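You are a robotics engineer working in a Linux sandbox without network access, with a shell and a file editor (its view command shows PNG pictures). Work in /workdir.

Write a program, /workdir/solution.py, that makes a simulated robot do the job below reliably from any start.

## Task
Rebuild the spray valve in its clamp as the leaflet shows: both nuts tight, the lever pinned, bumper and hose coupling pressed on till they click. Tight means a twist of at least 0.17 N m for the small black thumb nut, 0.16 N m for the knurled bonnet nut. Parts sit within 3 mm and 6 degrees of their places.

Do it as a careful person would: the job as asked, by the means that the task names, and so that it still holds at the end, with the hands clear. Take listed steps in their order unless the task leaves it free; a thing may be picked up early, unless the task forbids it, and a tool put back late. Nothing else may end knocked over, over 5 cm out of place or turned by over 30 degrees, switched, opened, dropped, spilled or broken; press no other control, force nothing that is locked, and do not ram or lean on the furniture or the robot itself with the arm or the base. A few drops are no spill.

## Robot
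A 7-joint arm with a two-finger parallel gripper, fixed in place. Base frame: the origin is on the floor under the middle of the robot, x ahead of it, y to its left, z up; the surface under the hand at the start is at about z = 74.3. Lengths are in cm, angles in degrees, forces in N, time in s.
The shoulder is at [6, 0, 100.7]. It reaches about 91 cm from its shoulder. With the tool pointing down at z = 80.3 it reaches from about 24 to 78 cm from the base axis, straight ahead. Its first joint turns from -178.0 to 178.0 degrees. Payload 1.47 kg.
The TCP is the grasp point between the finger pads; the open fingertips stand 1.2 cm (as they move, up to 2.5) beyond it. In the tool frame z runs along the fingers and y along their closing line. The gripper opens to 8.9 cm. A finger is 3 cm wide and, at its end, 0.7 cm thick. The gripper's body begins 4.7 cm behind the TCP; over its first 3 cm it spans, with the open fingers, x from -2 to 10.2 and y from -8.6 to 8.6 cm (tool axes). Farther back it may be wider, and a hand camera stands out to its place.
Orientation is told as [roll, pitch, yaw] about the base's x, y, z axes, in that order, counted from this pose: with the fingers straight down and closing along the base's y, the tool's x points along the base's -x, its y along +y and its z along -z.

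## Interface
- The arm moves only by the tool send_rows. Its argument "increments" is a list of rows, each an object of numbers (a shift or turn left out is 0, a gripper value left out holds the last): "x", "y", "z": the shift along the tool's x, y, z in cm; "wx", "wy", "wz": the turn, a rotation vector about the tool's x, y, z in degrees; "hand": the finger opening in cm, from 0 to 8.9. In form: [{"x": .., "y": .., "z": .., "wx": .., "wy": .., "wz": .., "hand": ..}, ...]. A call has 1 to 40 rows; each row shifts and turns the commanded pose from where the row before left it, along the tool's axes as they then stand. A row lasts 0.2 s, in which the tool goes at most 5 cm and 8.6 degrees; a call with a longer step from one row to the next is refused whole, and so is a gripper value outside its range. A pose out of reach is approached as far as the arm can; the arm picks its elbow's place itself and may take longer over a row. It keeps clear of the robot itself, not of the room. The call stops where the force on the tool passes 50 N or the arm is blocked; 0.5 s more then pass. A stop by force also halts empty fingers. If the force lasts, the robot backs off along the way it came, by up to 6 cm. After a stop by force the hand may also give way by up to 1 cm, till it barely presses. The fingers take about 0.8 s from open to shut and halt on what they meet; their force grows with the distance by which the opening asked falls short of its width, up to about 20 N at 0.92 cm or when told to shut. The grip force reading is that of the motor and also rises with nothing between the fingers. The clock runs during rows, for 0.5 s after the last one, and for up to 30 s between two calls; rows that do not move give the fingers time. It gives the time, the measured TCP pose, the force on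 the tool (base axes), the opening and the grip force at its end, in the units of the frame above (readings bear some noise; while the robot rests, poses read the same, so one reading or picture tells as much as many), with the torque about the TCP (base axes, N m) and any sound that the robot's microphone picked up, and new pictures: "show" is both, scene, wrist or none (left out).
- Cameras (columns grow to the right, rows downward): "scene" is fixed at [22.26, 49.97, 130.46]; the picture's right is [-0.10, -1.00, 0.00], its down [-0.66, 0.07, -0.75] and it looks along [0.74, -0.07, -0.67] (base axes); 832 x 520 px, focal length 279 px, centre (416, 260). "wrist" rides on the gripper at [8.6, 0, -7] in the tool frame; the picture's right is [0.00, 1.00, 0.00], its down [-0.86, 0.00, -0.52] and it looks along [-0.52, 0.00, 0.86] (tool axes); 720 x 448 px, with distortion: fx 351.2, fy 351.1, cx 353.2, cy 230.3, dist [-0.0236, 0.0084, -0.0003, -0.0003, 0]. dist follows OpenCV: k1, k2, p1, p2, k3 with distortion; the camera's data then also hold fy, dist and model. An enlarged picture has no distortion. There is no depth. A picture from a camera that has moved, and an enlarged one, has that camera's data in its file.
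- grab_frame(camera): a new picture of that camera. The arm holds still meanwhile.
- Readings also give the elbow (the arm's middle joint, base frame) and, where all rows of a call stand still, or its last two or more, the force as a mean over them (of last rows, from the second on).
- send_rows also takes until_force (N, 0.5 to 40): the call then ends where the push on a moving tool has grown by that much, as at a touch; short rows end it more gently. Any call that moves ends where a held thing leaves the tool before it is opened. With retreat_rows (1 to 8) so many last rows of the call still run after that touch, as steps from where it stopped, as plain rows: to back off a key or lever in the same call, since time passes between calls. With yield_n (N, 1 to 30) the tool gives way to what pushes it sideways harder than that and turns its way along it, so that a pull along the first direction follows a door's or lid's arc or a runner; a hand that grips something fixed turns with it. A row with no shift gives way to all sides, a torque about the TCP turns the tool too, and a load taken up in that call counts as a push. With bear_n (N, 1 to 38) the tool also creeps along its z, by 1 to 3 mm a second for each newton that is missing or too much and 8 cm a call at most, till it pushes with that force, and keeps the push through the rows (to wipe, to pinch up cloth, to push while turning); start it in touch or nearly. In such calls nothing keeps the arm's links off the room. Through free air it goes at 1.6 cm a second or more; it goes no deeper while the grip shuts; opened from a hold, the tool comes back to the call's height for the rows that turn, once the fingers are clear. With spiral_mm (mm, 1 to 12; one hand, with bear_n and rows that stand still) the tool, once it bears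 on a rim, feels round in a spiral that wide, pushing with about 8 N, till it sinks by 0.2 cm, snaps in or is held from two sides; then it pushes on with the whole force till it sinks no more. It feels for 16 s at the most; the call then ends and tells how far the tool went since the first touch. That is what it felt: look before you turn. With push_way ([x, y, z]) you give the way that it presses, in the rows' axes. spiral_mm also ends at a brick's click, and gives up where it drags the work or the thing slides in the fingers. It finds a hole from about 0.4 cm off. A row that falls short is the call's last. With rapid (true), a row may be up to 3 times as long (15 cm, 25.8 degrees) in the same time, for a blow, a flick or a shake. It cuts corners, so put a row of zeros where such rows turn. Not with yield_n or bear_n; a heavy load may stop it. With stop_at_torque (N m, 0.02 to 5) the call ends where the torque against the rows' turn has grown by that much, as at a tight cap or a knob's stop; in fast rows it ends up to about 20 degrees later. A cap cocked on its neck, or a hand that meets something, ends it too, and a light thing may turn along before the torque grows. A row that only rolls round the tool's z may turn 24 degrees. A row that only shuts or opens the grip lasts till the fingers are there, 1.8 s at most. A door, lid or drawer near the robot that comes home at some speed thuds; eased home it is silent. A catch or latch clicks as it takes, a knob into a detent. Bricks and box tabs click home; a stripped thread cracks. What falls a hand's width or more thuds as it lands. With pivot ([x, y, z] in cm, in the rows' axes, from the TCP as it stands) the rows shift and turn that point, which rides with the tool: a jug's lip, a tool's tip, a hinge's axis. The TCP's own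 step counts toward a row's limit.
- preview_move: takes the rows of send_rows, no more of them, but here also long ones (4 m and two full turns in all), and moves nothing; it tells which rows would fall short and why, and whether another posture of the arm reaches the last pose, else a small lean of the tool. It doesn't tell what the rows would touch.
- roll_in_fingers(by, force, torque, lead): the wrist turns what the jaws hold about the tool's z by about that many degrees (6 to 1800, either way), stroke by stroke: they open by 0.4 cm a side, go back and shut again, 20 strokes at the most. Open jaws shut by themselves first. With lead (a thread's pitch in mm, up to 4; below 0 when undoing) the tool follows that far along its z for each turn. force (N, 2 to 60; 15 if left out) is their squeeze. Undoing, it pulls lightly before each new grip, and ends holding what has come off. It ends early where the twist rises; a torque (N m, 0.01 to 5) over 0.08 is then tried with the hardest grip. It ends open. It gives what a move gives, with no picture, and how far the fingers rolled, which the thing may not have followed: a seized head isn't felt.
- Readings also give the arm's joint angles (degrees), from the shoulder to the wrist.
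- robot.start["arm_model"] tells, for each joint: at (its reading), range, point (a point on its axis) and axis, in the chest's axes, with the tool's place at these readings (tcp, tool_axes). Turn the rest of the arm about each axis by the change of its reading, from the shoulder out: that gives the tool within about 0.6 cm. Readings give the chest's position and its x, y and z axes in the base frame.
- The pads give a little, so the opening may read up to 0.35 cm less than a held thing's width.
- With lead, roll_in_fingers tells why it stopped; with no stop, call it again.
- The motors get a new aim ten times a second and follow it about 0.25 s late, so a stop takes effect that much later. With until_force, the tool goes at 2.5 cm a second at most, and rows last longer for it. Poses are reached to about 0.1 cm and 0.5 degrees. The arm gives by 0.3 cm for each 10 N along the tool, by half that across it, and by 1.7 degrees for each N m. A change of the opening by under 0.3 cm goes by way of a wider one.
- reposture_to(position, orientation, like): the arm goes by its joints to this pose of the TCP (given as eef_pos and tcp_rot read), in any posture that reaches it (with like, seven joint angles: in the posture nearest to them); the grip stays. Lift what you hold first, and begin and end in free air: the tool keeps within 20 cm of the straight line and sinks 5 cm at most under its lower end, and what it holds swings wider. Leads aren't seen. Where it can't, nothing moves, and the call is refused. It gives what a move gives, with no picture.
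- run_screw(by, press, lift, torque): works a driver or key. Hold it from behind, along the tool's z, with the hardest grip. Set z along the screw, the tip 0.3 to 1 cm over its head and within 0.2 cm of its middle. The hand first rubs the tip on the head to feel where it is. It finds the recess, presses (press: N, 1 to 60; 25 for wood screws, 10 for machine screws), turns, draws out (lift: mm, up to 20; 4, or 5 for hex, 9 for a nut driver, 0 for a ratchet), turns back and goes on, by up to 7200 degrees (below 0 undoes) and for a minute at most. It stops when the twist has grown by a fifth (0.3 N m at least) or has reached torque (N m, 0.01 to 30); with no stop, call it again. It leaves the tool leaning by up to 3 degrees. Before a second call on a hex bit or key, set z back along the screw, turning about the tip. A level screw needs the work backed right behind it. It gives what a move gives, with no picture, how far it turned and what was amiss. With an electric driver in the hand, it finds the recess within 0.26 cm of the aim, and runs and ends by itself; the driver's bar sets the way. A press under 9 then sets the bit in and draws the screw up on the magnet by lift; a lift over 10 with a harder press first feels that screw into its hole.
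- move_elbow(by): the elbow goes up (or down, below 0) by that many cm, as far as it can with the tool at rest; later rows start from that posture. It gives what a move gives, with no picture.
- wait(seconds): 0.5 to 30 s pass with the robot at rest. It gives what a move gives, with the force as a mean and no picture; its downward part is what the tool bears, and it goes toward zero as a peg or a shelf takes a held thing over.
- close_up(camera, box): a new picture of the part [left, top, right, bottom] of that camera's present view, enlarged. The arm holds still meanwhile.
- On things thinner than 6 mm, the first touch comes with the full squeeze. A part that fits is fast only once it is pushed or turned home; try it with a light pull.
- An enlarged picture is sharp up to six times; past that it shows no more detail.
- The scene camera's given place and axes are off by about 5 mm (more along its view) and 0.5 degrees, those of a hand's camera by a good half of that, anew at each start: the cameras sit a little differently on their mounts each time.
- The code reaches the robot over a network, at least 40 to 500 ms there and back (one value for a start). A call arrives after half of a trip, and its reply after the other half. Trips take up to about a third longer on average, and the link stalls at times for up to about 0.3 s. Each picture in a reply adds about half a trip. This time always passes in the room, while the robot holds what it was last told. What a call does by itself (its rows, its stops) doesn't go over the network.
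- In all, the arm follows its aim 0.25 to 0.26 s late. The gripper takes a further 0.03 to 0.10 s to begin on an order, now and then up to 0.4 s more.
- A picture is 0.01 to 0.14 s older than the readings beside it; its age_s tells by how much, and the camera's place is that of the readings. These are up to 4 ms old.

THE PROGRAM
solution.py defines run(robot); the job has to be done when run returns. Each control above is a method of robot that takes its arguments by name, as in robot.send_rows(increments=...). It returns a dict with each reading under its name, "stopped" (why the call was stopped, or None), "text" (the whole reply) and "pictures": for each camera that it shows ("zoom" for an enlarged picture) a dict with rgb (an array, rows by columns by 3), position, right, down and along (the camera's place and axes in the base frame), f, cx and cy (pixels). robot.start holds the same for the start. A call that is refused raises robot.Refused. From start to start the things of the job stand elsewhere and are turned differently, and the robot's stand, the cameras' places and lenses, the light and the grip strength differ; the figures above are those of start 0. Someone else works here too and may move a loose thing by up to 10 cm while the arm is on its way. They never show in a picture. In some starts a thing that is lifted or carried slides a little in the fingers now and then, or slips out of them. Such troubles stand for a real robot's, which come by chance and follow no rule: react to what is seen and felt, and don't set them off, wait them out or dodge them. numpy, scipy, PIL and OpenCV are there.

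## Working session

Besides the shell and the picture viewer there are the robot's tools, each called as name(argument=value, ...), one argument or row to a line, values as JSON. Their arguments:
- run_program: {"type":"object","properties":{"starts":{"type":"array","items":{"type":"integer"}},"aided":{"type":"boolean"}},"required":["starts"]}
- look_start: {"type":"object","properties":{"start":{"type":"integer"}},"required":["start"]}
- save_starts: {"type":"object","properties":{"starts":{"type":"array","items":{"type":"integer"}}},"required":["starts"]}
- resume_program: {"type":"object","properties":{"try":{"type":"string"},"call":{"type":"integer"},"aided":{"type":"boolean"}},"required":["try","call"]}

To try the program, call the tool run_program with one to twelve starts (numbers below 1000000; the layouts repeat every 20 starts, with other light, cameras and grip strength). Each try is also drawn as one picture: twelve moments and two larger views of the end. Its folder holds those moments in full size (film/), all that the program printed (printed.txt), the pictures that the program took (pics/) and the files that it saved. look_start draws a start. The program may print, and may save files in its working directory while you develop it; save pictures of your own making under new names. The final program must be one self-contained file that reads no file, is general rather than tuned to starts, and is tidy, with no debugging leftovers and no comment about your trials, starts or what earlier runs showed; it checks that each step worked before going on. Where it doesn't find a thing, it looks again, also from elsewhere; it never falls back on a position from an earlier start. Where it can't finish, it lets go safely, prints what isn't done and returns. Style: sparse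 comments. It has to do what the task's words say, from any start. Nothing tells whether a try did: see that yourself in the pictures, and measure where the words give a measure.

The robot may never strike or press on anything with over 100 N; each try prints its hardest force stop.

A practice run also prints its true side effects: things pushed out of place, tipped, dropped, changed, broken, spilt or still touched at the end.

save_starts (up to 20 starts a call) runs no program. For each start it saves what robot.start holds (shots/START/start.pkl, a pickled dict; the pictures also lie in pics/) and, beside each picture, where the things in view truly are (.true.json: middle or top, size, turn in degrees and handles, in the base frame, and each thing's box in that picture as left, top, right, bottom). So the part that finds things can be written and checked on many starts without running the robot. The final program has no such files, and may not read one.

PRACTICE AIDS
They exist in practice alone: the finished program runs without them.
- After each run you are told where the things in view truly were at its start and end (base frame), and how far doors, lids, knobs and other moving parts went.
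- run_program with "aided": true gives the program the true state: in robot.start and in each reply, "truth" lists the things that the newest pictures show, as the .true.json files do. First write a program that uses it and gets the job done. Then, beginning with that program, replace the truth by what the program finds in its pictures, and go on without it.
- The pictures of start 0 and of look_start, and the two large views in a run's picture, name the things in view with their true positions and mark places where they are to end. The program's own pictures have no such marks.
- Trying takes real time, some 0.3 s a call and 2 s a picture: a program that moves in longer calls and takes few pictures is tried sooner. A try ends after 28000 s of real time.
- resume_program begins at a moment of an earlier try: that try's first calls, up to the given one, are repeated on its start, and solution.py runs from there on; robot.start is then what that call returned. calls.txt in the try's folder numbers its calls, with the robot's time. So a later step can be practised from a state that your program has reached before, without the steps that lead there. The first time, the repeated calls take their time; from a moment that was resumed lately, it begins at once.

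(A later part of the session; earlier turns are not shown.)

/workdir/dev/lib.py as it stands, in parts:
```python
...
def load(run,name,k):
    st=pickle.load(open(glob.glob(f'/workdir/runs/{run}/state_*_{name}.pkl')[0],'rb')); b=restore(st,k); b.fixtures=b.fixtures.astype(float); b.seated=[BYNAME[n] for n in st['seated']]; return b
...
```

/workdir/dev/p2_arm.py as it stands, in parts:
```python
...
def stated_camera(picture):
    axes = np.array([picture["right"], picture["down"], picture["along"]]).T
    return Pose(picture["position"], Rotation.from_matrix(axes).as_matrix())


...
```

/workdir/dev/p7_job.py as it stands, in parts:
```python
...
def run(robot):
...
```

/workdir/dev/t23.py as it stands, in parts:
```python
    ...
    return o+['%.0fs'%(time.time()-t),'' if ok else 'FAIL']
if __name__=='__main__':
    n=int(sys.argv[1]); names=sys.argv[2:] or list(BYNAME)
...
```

View /tmp/last.png

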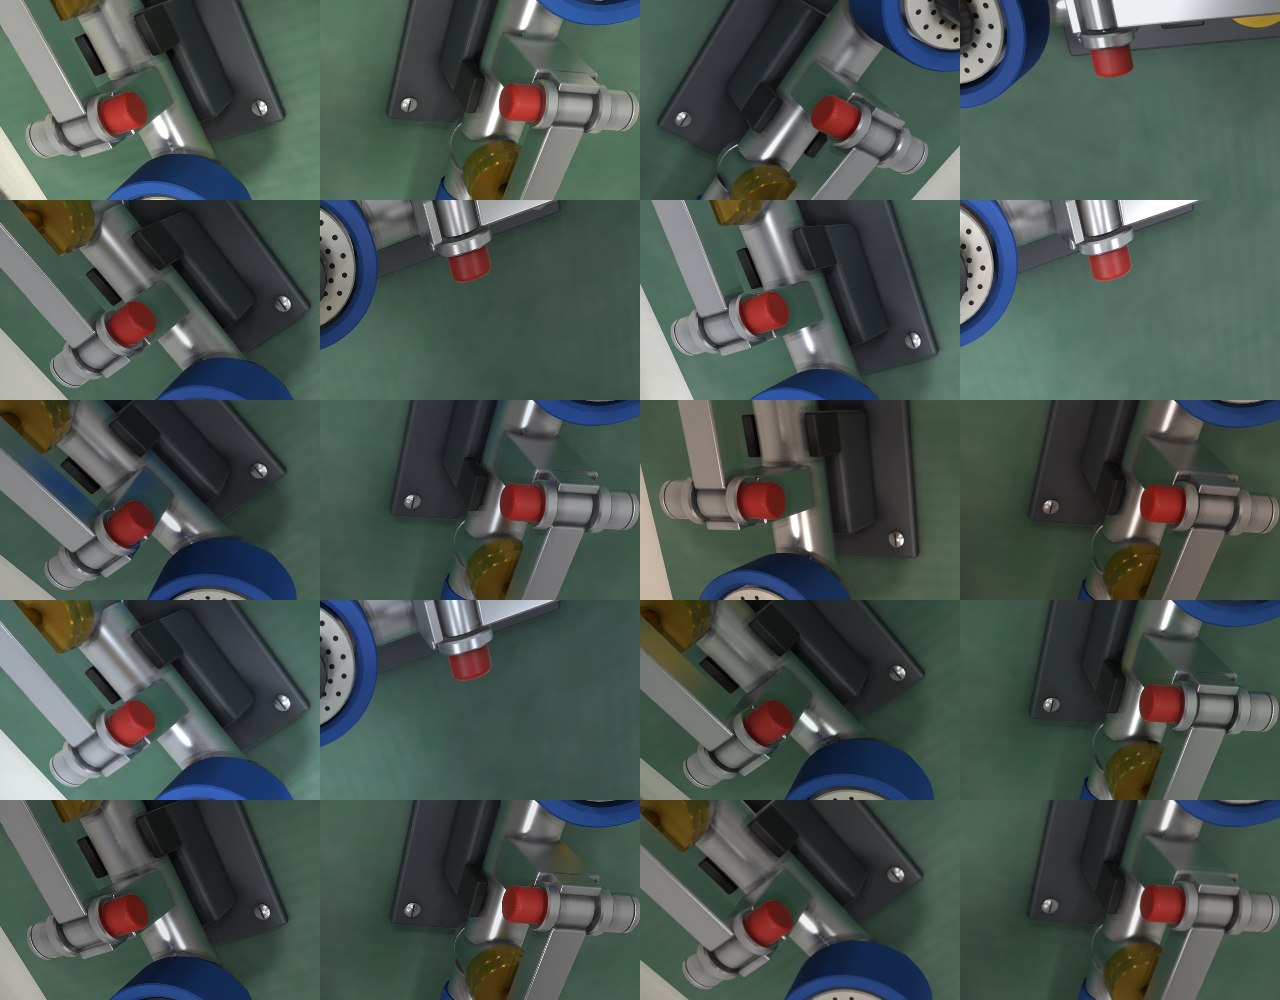

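run_program(
  starts=[2010,2011,2012,2013,2014,2015,2016,2017,2018,2019],
  aided=false,
)

```text
start 2010: the program ran to its end; ended at 1026 s after 447 calls; force stops 0; side effects: none; picture: runs/048_start2010/film.png
truly, at the start (base frame, cm): face gasket middle [42.2, -13.4, 74.5], turned -95.0 degrees; spray face middle [50.8, -29.6, 74.7], turned -85.0 degrees; valve spring middle [34.9, -48.3, 74.9], turned 36.0 degrees; valve stem middle [54.3, -40.7, 75.7], turned -67.0 degrees; grip sleeve middle [48.4, -47.0, 75.6], turned 0.0 degrees; squeeze lever middle [48.3, -16.5, 74.9], turned 88.0 degrees; pivot pin middle [43.6, -38.5, 76.1], turned -90.0 degrees; small black thumb nut middle [37.1, -6.2, 74.9], turned -167.0 degrees; rubber bumper middle [65.1, -8.7, 75.5], turned 102.0 degrees; knurled bonnet nut middle [68.0, -17.8, 75.0], turned 109.0 degrees; hose coupling middle [41.0, -47.9, 75.5], turned 180.0 degrees
truly, at the end (base frame, cm): face gasket middle [56.9, -17.5, 81.5], turned -176.0 degrees; spray face middle [56.9, -17.4, 82.2], turned -132.0 degrees; grip sleeve middle [56.9, -33.2, 78.8], turned 0.0 degrees; squeeze lever middle [57.0, -28.7, 83.2], turned -90.0 degrees; pivot pin middle [56.8, -22.9, 83.3], turned -90.0 degrees; small black thumb nut middle [56.9, -17.5, 83.3], turned 105.0 degrees; rubber bumper middle [56.9, -17.5, 81.6], turned 1.0 degrees; knurled bonnet nut middle [56.9, -27.5, 81.0], turned -68.0 degrees; spray valve leaflet middle [84.1, -25.0, 87.3], turned -90.0 degrees
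The valve is rebuilt.

start 2011: the program ran to its end; ended at 938 s after 397 calls; force stops 0; side effects: none; picture: runs/048_start2011/film.png
truly, at the start (base frame, cm): face gasket middle [25.2, 35.2, 75.3], turned -49.0 degrees; spray face middle [23.3, 27.3, 74.6], turned 144.0 degrees; valve spring middle [47.4, 7.5, 75.2], turned -171.0 degrees; valve stem middle [40.4, 7.8, 75.4], turned 156.0 degrees; grip sleeve middle [56.8, 11.6, 75.6], turned 45.0 degrees; squeeze lever middle [68.3, 16.3, 74.9], turned -71.0 degrees; pivot pin middle [47.4, 14.1, 76.1], turned -45.0 degrees; small black thumb nut middle [35.3, 35.4, 74.9], turned 174.0 degrees; rubber bumper middle [32.3, 42.0, 75.5], turned -127.0 degrees; knurled bonnet nut middle [49.3, 27.5, 75.0], turned -127.0 degrees; hose coupling middle [52.3, 5.7, 75.5], turned -135.0 degrees
truly, at the end (base frame, cm): spray face middle [42.0, 38.5, 82.2], turned 80.0 degrees; valve stem middle [49.1, 31.4, 81.3], turned 141.0 degrees; grip sleeve middle [53.0, 27.4, 78.7], turned 148.0 degrees; squeeze lever middle [49.9, 30.5, 83.2], turned -46.0 degrees; pivot pin middle [45.7, 34.6, 83.3], turned -45.0 degrees; small black thumb nut middle [42.0, 38.5, 83.3], turned -36.0 degrees; rubber bumper middle [42.0, 38.5, 81.6], turned 91.0 degrees; knurled bonnet nut middle [49.1, 31.4, 81.0], turned 65.0 degrees; hose coupling middle [56.6, 23.9, 78.8], turned -155.0 degrees; spray valve leaflet middle [65.2, 49.5, 87.3], turned -46.0 degrees
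The valve is rebuilt.

start 2012: the program ran to its end; ended at 1067 s after 459 calls; force stops 0; side effects: none; picture: runs/048_start2012/film.png
truly, at the start (base frame, cm): face gasket middle [43.7, 42.5, 74.5], turned -35.0 degrees; spray face middle [49.9, 22.2, 74.7], turned -137.0 degrees; valve spring middle [52.9, 15.1, 74.9], turned -103.0 degrees; valve stem middle [50.2, 45.8, 75.7], turned 133.0 degrees; grip sleeve middle [67.4, 22.2, 75.6], turned 45.0 degrees; squeeze lever middle [66.3, 38.2, 74.9], turned 61.0 degrees; pivot pin middle [58.1, 24.8, 76.1], turned -45.0 degrees; small black thumb nut middle [26.4, 41.1, 74.6], turned 1.0 degrees; rubber bumper middle [54.6, 61.5, 75.5], turned 25.0 degrees; knurled bonnet nut middle [34.3, 32.7, 74.7], turned 166.0 degrees; hose coupling middle [62.9, 16.3, 75.5], turned -135.0 degrees
truly, at the end (base frame, cm): face gasket middle [52.6, 49.1, 81.5], turned -23.0 degrees; spray face middle [52.7, 49.1, 82.2], turned -51.0 degrees; valve stem middle [59.7, 42.0, 81.3], turned 112.0 degrees; grip sleeve middle [63.6, 38.0, 78.8], turned 45.0 degrees; squeeze lever middle [60.5, 41.1, 83.2], turned -45.0 degrees; pivot pin middle [56.3, 45.2, 83.3], turned 135.0 degrees; small black thumb nut middle [52.6, 49.1, 83.3], turned 37.0 degrees; rubber bumper middle [52.6, 49.1, 81.6], turned 113.0 degrees; knurled bonnet nut middle [59.7, 42.0, 81.0], turned -98.0 degrees; hose coupling middle [67.2, 34.5, 78.8], turned 47.0 degrees; spray valve leaflet middle [82.7, 57.4, 87.3], turned -40.0 degrees
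Trouble: the coupling slipped out.
Trouble: the coupling slipped out.
Trouble: the pin slipped out.
The valve is rebuilt.

start 2013: the program ran to its end; ended at 1061 s after 467 calls; force stops 0; side effects: none; picture: runs/048_start2013/film.png
truly, at the start (base frame, cm): face gasket middle [54.9, -12.2, 74.5], turned -75.0 degrees; spray face middle [54.3, -41.9, 74.7], turned -180.0 degrees; valve spring middle [65.4, -53.5, 75.2], turned 174.0 degrees; valve stem middle [69.2, -36.9, 75.7], turned 109.0 degrees; grip sleeve middle [53.4, -52.0, 75.6], turned 0.0 degrees; squeeze lever middle [54.6, -23.8, 74.9], turned 79.0 degrees; pivot pin middle [48.6, -43.5, 76.1], turned -90.0 degrees; small black thumb nut middle [73.4, -20.6, 74.9], turned 71.0 degrees; rubber bumper middle [40.3, -22.9, 75.4], turned -58.0 degrees; knurled bonnet nut middle [38.5, -32.5, 74.7], turned 8.0 degrees; hose coupling middle [46.0, -52.9, 75.5], turned 180.0 degrees
truly, at the end (base frame, cm): face gasket middle [61.9, -22.5, 81.5], turned 163.0 degrees; spray face middle [61.9, -22.5, 82.2], turned -96.0 degrees; grip sleeve middle [61.9, -38.1, 78.8], turned 0.0 degrees; squeeze lever middle [61.8, -33.7, 83.2], turned -91.0 degrees; pivot pin middle [61.8, -27.9, 83.3], turned -90.0 degrees; small black thumb nut middle [61.9, -22.5, 83.3], turned -11.0 degrees; rubber bumper middle [61.9, -22.5, 81.6], turned 62.0 degrees; knurled bonnet nut middle [61.9, -32.5, 81.0], turned -89.0 degrees; hose coupling middle [61.9, -43.2, 78.8], turned -4.0 degrees; spray valve leaflet middle [87.9, -32.6, 87.3], turned -94.0 degrees
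Trouble: the bonnet nut is no longer where it was.
The valve is rebuilt.

start 2014: the program ran to its end; ended at 1002 s after 447 calls; force stops 0; side effects: none; picture: runs/048_start2014/film.png
truly, at the start (base frame, cm): face gasket middle [46.4, 29.7, 74.5], turned -31.0 degrees; spray face middle [55.5, 29.3, 74.7], turned 52.0 degrees; valve spring middle [47.5, 21.3, 75.2], turned -173.0 degrees; valve stem middle [48.6, 41.8, 75.7], turned 67.0 degrees; grip sleeve middle [71.0, 11.6, 75.6], turned 45.0 degrees; squeeze lever middle [75.8, 33.5, 74.9], turned -39.0 degrees; pivot pin middle [61.6, 14.1, 76.1], turned -45.0 degrees; small black thumb nut middle [54.0, 13.1, 74.9], turned -60.0 degrees; rubber bumper middle [34.9, 28.1, 75.4], turned -90.0 degrees; knurled bonnet nut middle [60.2, 43.1, 75.0], turned -16.0 degrees; hose coupling middle [66.4, 5.7, 75.5], turned -135.0 degrees
truly, at the end (base frame, cm): spray face middle [56.1, 38.5, 82.2], turned -75.0 degrees; valve stem middle [63.2, 31.4, 81.3], turned -80.0 degrees; grip sleeve middle [67.2, 27.4, 78.8], turned 45.0 degrees; squeeze lever middle [64.0, 30.5, 83.2], turned -46.0 degrees; pivot pin middle [59.9, 34.6, 83.3], turned -45.0 degrees; small black thumb nut middle [56.1, 38.5, 83.3], turned -5.0 degrees; rubber bumper middle [56.1, 38.5, 81.6], turned 0.0 degrees; knurled bonnet nut middle [63.2, 31.4, 81.0], turned 32.0 degrees; hose coupling middle [70.8, 23.9, 78.8], turned 51.0 degrees; spray valve leaflet middle [82.5, 51.6, 87.3], turned -54.0 degrees
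The valve is rebuilt.

start 2015: the program ran to its end; ended at 1108 s after 449 calls; force stops 0; side effects: none; picture: runs/048_start2015/film.png
truly, at the start (base frame, cm): face gasket middle [37.1, 40.3, 75.2], turned -43.0 degrees; spray face middle [65.5, 36.4, 74.7], turned 38.0 degrees; valve spring middle [44.8, 48.7, 75.2], turned 149.0 degrees; valve stem middle [42.5, 43.6, 75.7], turned -139.0 degrees; grip sleeve middle [67.4, 15.1, 75.6], turned 45.0 degrees; squeeze lever middle [66.5, 1.5, 74.6], turned -109.0 degrees; pivot pin middle [58.1, 17.7, 76.1], turned -45.0 degrees; small black thumb nut middle [51.2, 26.3, 74.9], turned 135.0 degrees; rubber bumper middle [47.0, 35.9, 75.5], turned -118.0 degrees; knurled bonnet nut middle [43.7, 18.8, 74.7], turned 90.0 degrees; hose coupling middle [62.9, 9.2, 75.5], turned -135.0 degrees
truly, at the end (base frame, cm): spray face middle [52.6, 42.0, 82.2], turned -5.0 degrees; valve stem middle [59.7, 34.9, 81.3], turned 130.0 degrees; grip sleeve middle [63.6, 31.0, 78.7], turned 46.0 degrees; squeeze lever middle [60.5, 34.1, 83.2], turned -45.0 degrees; pivot pin middle [56.3, 38.1, 83.3], turned -45.0 degrees; small black thumb nut middle [52.6, 42.0, 83.3], turned 146.0 degrees; rubber bumper middle [52.6, 42.0, 81.6], turned -149.0 degrees; knurled bonnet nut middle [59.7, 34.9, 81.0], turned -159.0 degrees; hose coupling middle [67.2, 27.4, 78.8], turned -142.0 degrees; spray valve leaflet middle [78.6, 56.0, 87.3], turned -52.0 degrees
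The valve is rebuilt.

start 2016: the program ran to its end; ended at 1013 s after 458 calls; force stops 0; side effects: none; picture: runs/048_start2016/film.png
truly, at the start (base frame, cm): face gasket middle [50.7, -2.4, 74.5], turned -106.0 degrees; spray face middle [63.7, -27.3, 74.7], turned 127.0 degrees; valve spring middle [54.9, -32.9, 75.2], turned -28.0 degrees; valve stem middle [65.9, -0.6, 75.7], turned -162.0 degrees; grip sleeve middle [48.4, -42.0, 75.6], turned 0.0 degrees; squeeze lever middle [59.4, -40.1, 74.9], turned 157.0 degrees; pivot pin middle [43.6, -33.5, 76.1], turned -90.0 degrees; small black thumb nut middle [33.2, -6.1, 74.6], turned 72.0 degrees; rubber bumper middle [66.8, -17.8, 75.5], turned 179.0 degrees; knurled bonnet nut middle [48.6, -20.6, 75.0], turned -159.0 degrees; hose coupling middle [41.0, -42.9, 75.5], turned 180.0 degrees
truly, at the end (base frame, cm): face gasket middle [57.0, -12.5, 81.5], turned -151.0 degrees; spray face middle [56.9, -12.4, 82.2], turned 92.0 degrees; grip sleeve middle [56.9, -28.1, 78.7], turned -180.0 degrees; squeeze lever middle [56.8, -23.7, 83.2], turned -91.0 degrees; pivot pin middle [56.8, -17.9, 83.3], turned -90.0 degrees; small black thumb nut middle [56.9, -12.5, 83.3], turned -11.0 degrees; rubber bumper middle [56.9, -12.5, 81.6], turned 136.0 degrees; knurled bonnet nut middle [56.9, -22.5, 81.0], turned 82.0 degrees; spray valve leaflet middle [84.9, -24.5, 87.3], turned -92.0 degrees
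Trouble: the spray face slipped out.
Trouble: the lever slipped out.
The valve is rebuilt.

start 2017: the program ran to its end; ended at 1334 s after 581 calls; force stops 0; side effects: none; picture: runs/048_start2017/film.png
truly, at the start (base frame, cm): face gasket middle [35.6, 39.2, 75.3], turned -45.0 degrees; spray face middle [30.0, 33.4, 74.4], turned -7.0 degrees; valve spring middle [44.7, 48.3, 75.2], turned -114.0 degrees; valve stem middle [67.8, 42.0, 75.7], turned -50.0 degrees; grip sleeve middle [67.4, 15.1, 75.6], turned 45.0 degrees; squeeze lever middle [53.7, 24.7, 74.9], turned -109.0 degrees; pivot pin middle [58.1, 17.7, 76.1], turned -45.0 degrees; small black thumb nut middle [47.9, 43.6, 74.9], turned -53.0 degrees; rubber bumper middle [44.5, 37.2, 75.5], turned -124.0 degrees; knurled bonnet nut middle [60.1, 13.6, 75.0], turned -76.0 degrees; hose coupling middle [62.9, 9.2, 75.5], turned -135.0 degrees
truly, at the end (base frame, cm): spray face middle [52.6, 42.0, 82.2], turned -71.0 degrees; valve stem middle [59.7, 34.9, 81.3], turned -84.0 degrees; grip sleeve middle [63.7, 31.0, 78.7], turned 123.0 degrees; squeeze lever middle [60.4, 34.0, 83.2], turned -46.0 degrees; pivot pin middle [56.3, 38.1, 83.3], turned 135.0 degrees; small black thumb nut middle [52.6, 42.0, 83.3], turned 105.0 degrees; rubber bumper middle [52.6, 42.0, 81.6], turned 178.0 degrees; knurled bonnet nut middle [59.7, 34.9, 81.0], turned -60.0 degrees; hose coupling middle [67.2, 27.4, 78.8], turned -147.0 degrees; spray valve leaflet middle [77.1, 57.1, 87.3], turned -45.0 degrees
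Trouble: the pin slipped out.
The valve is rebuilt.

start 2018: the program ran to its end; ended at 957 s after 393 calls; force stops 0; side effects: none; picture: runs/048_start2018/film.png
truly, at the start (base frame, cm): face gasket middle [55.3, 6.8, 74.5], turned -104.0 degrees; spray face middle [40.9, -2.2, 74.7], turned -26.0 degrees; valve spring middle [68.7, -3.2, 75.2], turned 81.0 degrees; valve stem middle [65.2, 3.4, 75.7], turned -176.0 degrees; grip sleeve middle [53.4, -27.0, 75.6], turned 0.0 degrees; squeeze lever middle [66.4, -27.4, 74.9], turned 139.0 degrees; pivot pin middle [48.6, -18.5, 76.1], turned -90.0 degrees; small black thumb nut middle [54.0, -5.0, 74.9], turned -137.0 degrees; rubber bumper middle [39.2, 14.9, 75.4], turned 69.0 degrees; knurled bonnet nut middle [39.5, -15.6, 74.7], turned -174.0 degrees; hose coupling middle [45.9, -28.0, 75.5], turned 180.0 degrees
truly, at the end (base frame, cm): face gasket middle [61.9, 2.4, 81.5], turned 96.0 degrees; spray face middle [62.0, 2.5, 82.2], turned -77.0 degrees; grip sleeve middle [61.9, -13.1, 78.8], turned 1.0 degrees; squeeze lever middle [61.8, -8.7, 83.2], turned -91.0 degrees; pivot pin middle [61.8, -2.9, 83.3], turned -89.0 degrees; small black thumb nut middle [61.9, 2.5, 83.3], turned 170.0 degrees; rubber bumper middle [61.9, 2.5, 81.7], turned 141.0 degrees; knurled bonnet nut middle [61.9, -7.5, 81.0], turned -63.0 degrees; hose coupling middle [61.9, -18.2, 78.8], turned -176.0 degrees; spray valve leaflet middle [86.7, -7.2, 87.3], turned -93.0 degrees
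The valve is rebuilt.

start 2019: the program ran to its end; ended at 1291 s after 524 calls; force stops 0; side effects: none; picture: runs/048_start2019/film.png
truly, at the start (base frame, cm): face gasket middle [41.2, -12.8, 75.3], turned -87.0 degrees; spray face middle [63.4, -28.6, 74.7], turned 27.0 degrees; valve spring middle [36.1, -47.1, 74.9], turned -76.0 degrees; valve stem middle [55.1, -40.2, 75.7], turned -120.0 degrees; grip sleeve middle [48.4, -52.0, 75.6], turned 0.0 degrees; squeeze lever middle [35.8, -33.6, 74.7], turned -120.0 degrees; pivot pin middle [43.6, -43.5, 76.1], turned -90.0 degrees; small black thumb nut middle [44.8, -36.6, 74.9], turned 109.0 degrees; rubber bumper middle [36.1, -22.0, 75.5], turned 164.0 degrees; knurled bonnet nut middle [50.6, -27.9, 75.0], turned 162.0 degrees; hose coupling middle [41.0, -52.9, 75.5], turned 180.0 degrees
truly, at the end (base frame, cm): spray face middle [56.9, -22.5, 82.2], turned -15.0 degrees; grip sleeve middle [56.9, -38.1, 78.7], turned -21.0 degrees; squeeze lever middle [56.9, -33.7, 83.2], turned -90.0 degrees; pivot pin middle [56.8, -27.9, 83.3], turned -90.0 degrees; small black thumb nut middle [56.9, -22.5, 83.3], turned 68.0 degrees; rubber bumper middle [56.9, -22.5, 81.6], turned -98.0 degrees; knurled bonnet nut middle [56.9, -32.5, 81.0], turned -172.0 degrees; hose coupling middle [56.9, -43.1, 78.8], turned -159.0 degrees; spray valve leaflet middle [82.1, -33.1, 87.3], turned -89.0 degrees
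Trouble: the bumper slipped out.
Trouble: the lever slipped out.
Trouble: the lever is no longer where it was.
The valve is rebuilt.
```

View /workdir/runs/048_start2010/film.png

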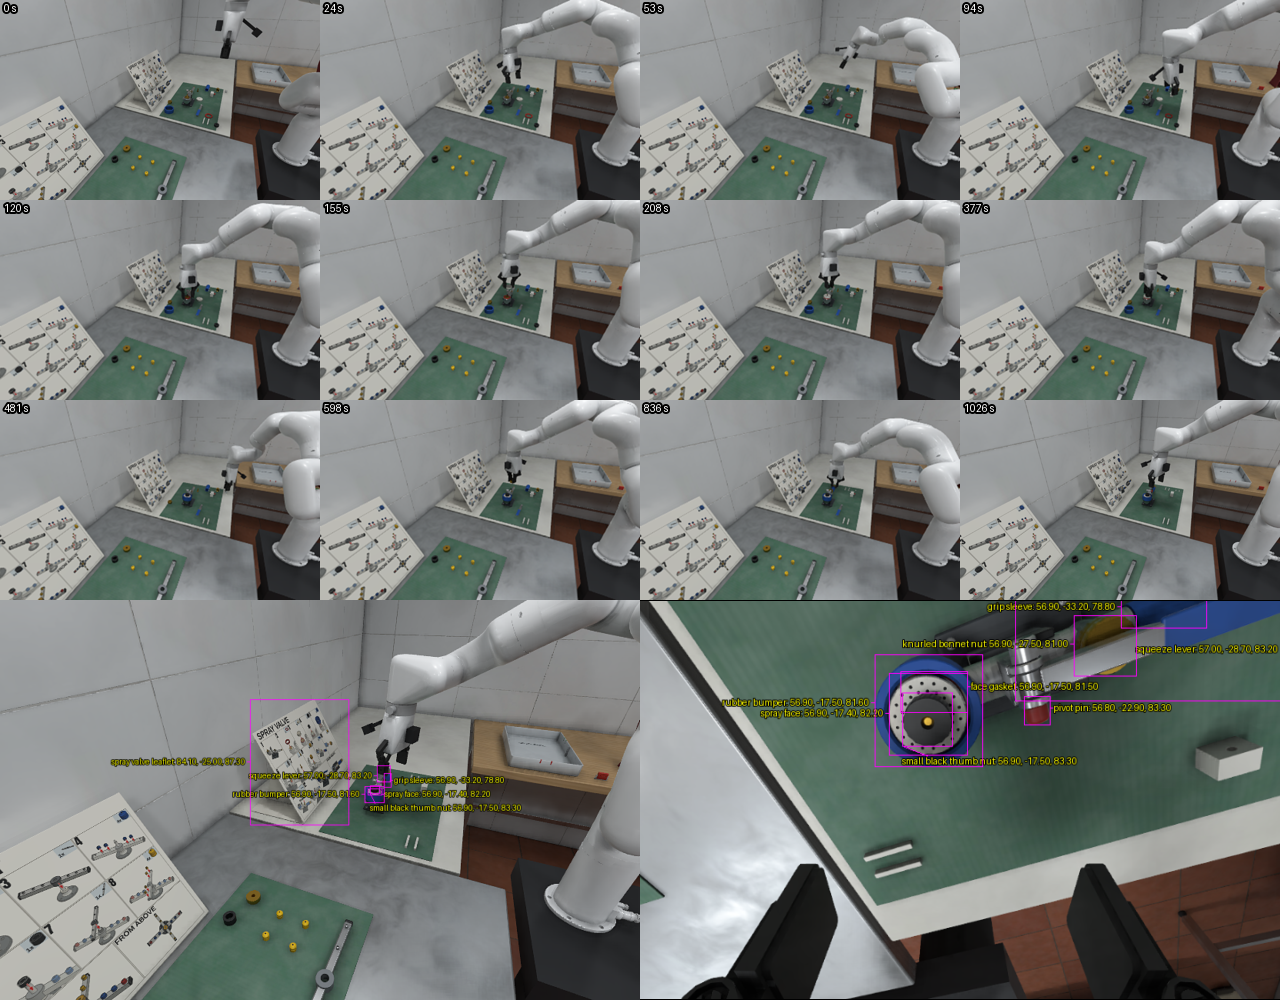

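View /workdir/runs/048_start2016/film.png

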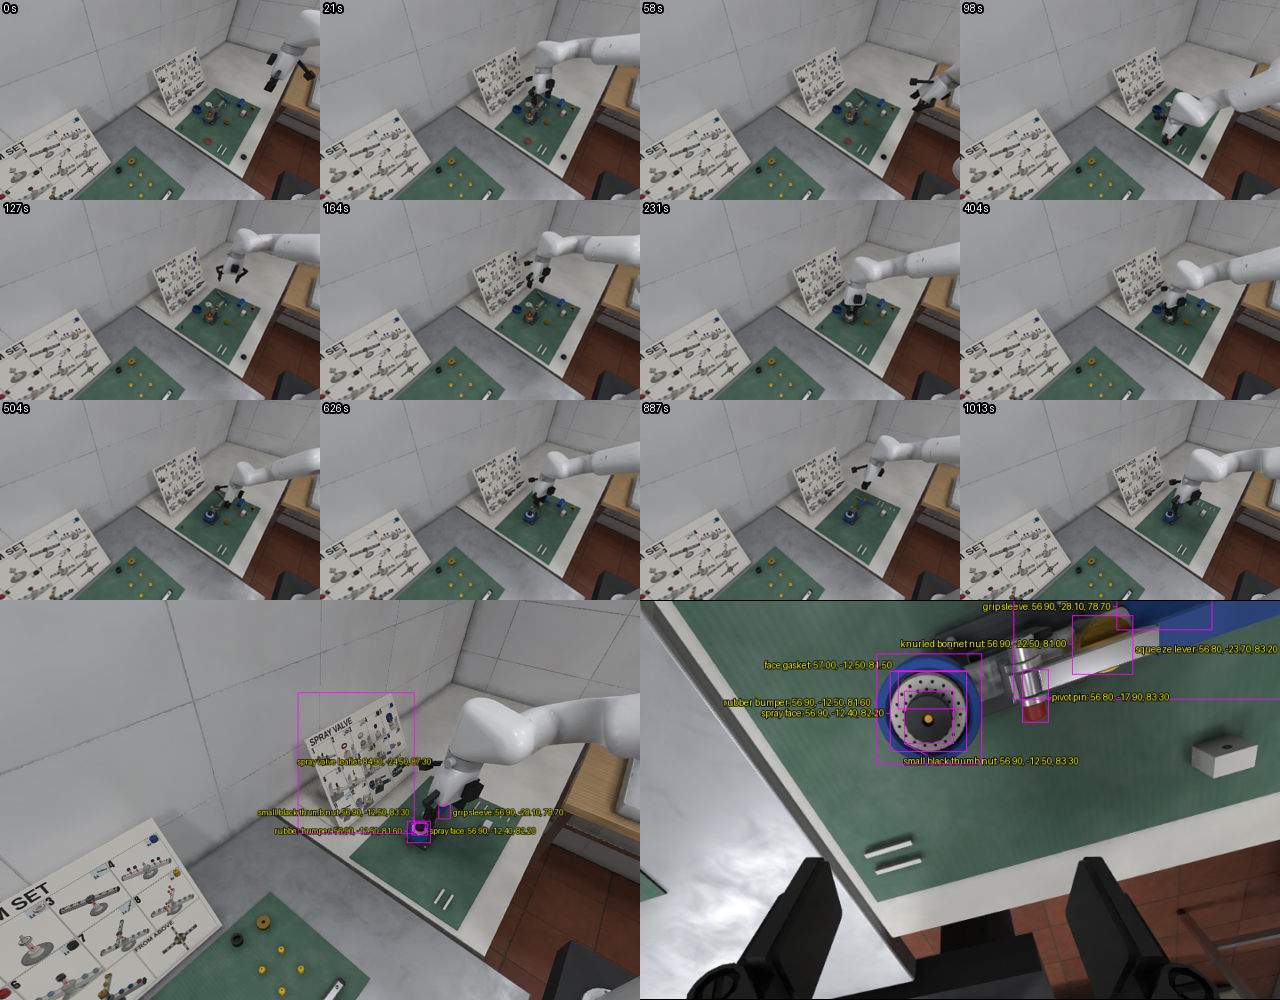

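```bash
cd /workdir; cat > dev/spot.py <<'E'
import glob,json,sys,cv2,numpy as np
def crops(run,p,n=4,half=3.5):
    out=[]
    for f in sorted(glob.glob(f'runs/{run}/pics/*_zoom.json'),key=lambda f:int(f.split('/')[-1].split('_')[0]))[::-1]:
        c=json.load(open(f)); q=np.array([c['right'],c['down'],c['along']])@(np.array(p)-c['position'])
        if q[2]<3: continue
        u,v=c['cx']+c['f']*q[0]/q[2],c['cy']+c['f']*q[1]/q[2]
        im=cv2.imread(f[:-4]+'png'); h,w=im.shape[:2]
        if 20<u<w-20 and 20<v<h-20:
            s=300/(2*half*c['f']/q[2])
            k=cv2.warpAffine(im,np.array([[s,0,150-s*u],[0,s,150-s*v]]),(300,300))
            cv2.drawMarker(k,(150,150),(255,0,255),cv2.MARKER_CROSS,10)
            cv2.putText(k,run[-4:]+' #'+f.split('/')[-1].split('_')[0],(4,16),0,.5,(0,255,255),1); out.append(k)
            if len(out)==n: break
    return np.hstack(out+[np.zeros((300,300,3),np.uint8)]*(n-len(out)))
if __name__=='__main__':
    a=sys.argv[1:]
    cv2.imwrite('/tmp/spot.png',np.vstack([crops(a[i],eval(a[i+1])) for i in range(0,len(a),2)]))
E
python3 dev/spot.py 048_start2010 "(56.9,-38.15,78.65)" 048_start2016 "(56.9,-33.15,78.65)" 048_start2019 "(56.9,-43.15,78.65)"; ls runs/048_start2010/pics | tail -1; ls runs/048_start2016/pics | tail -1
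```

```text
493_zoom.png
506_zoom.png
```

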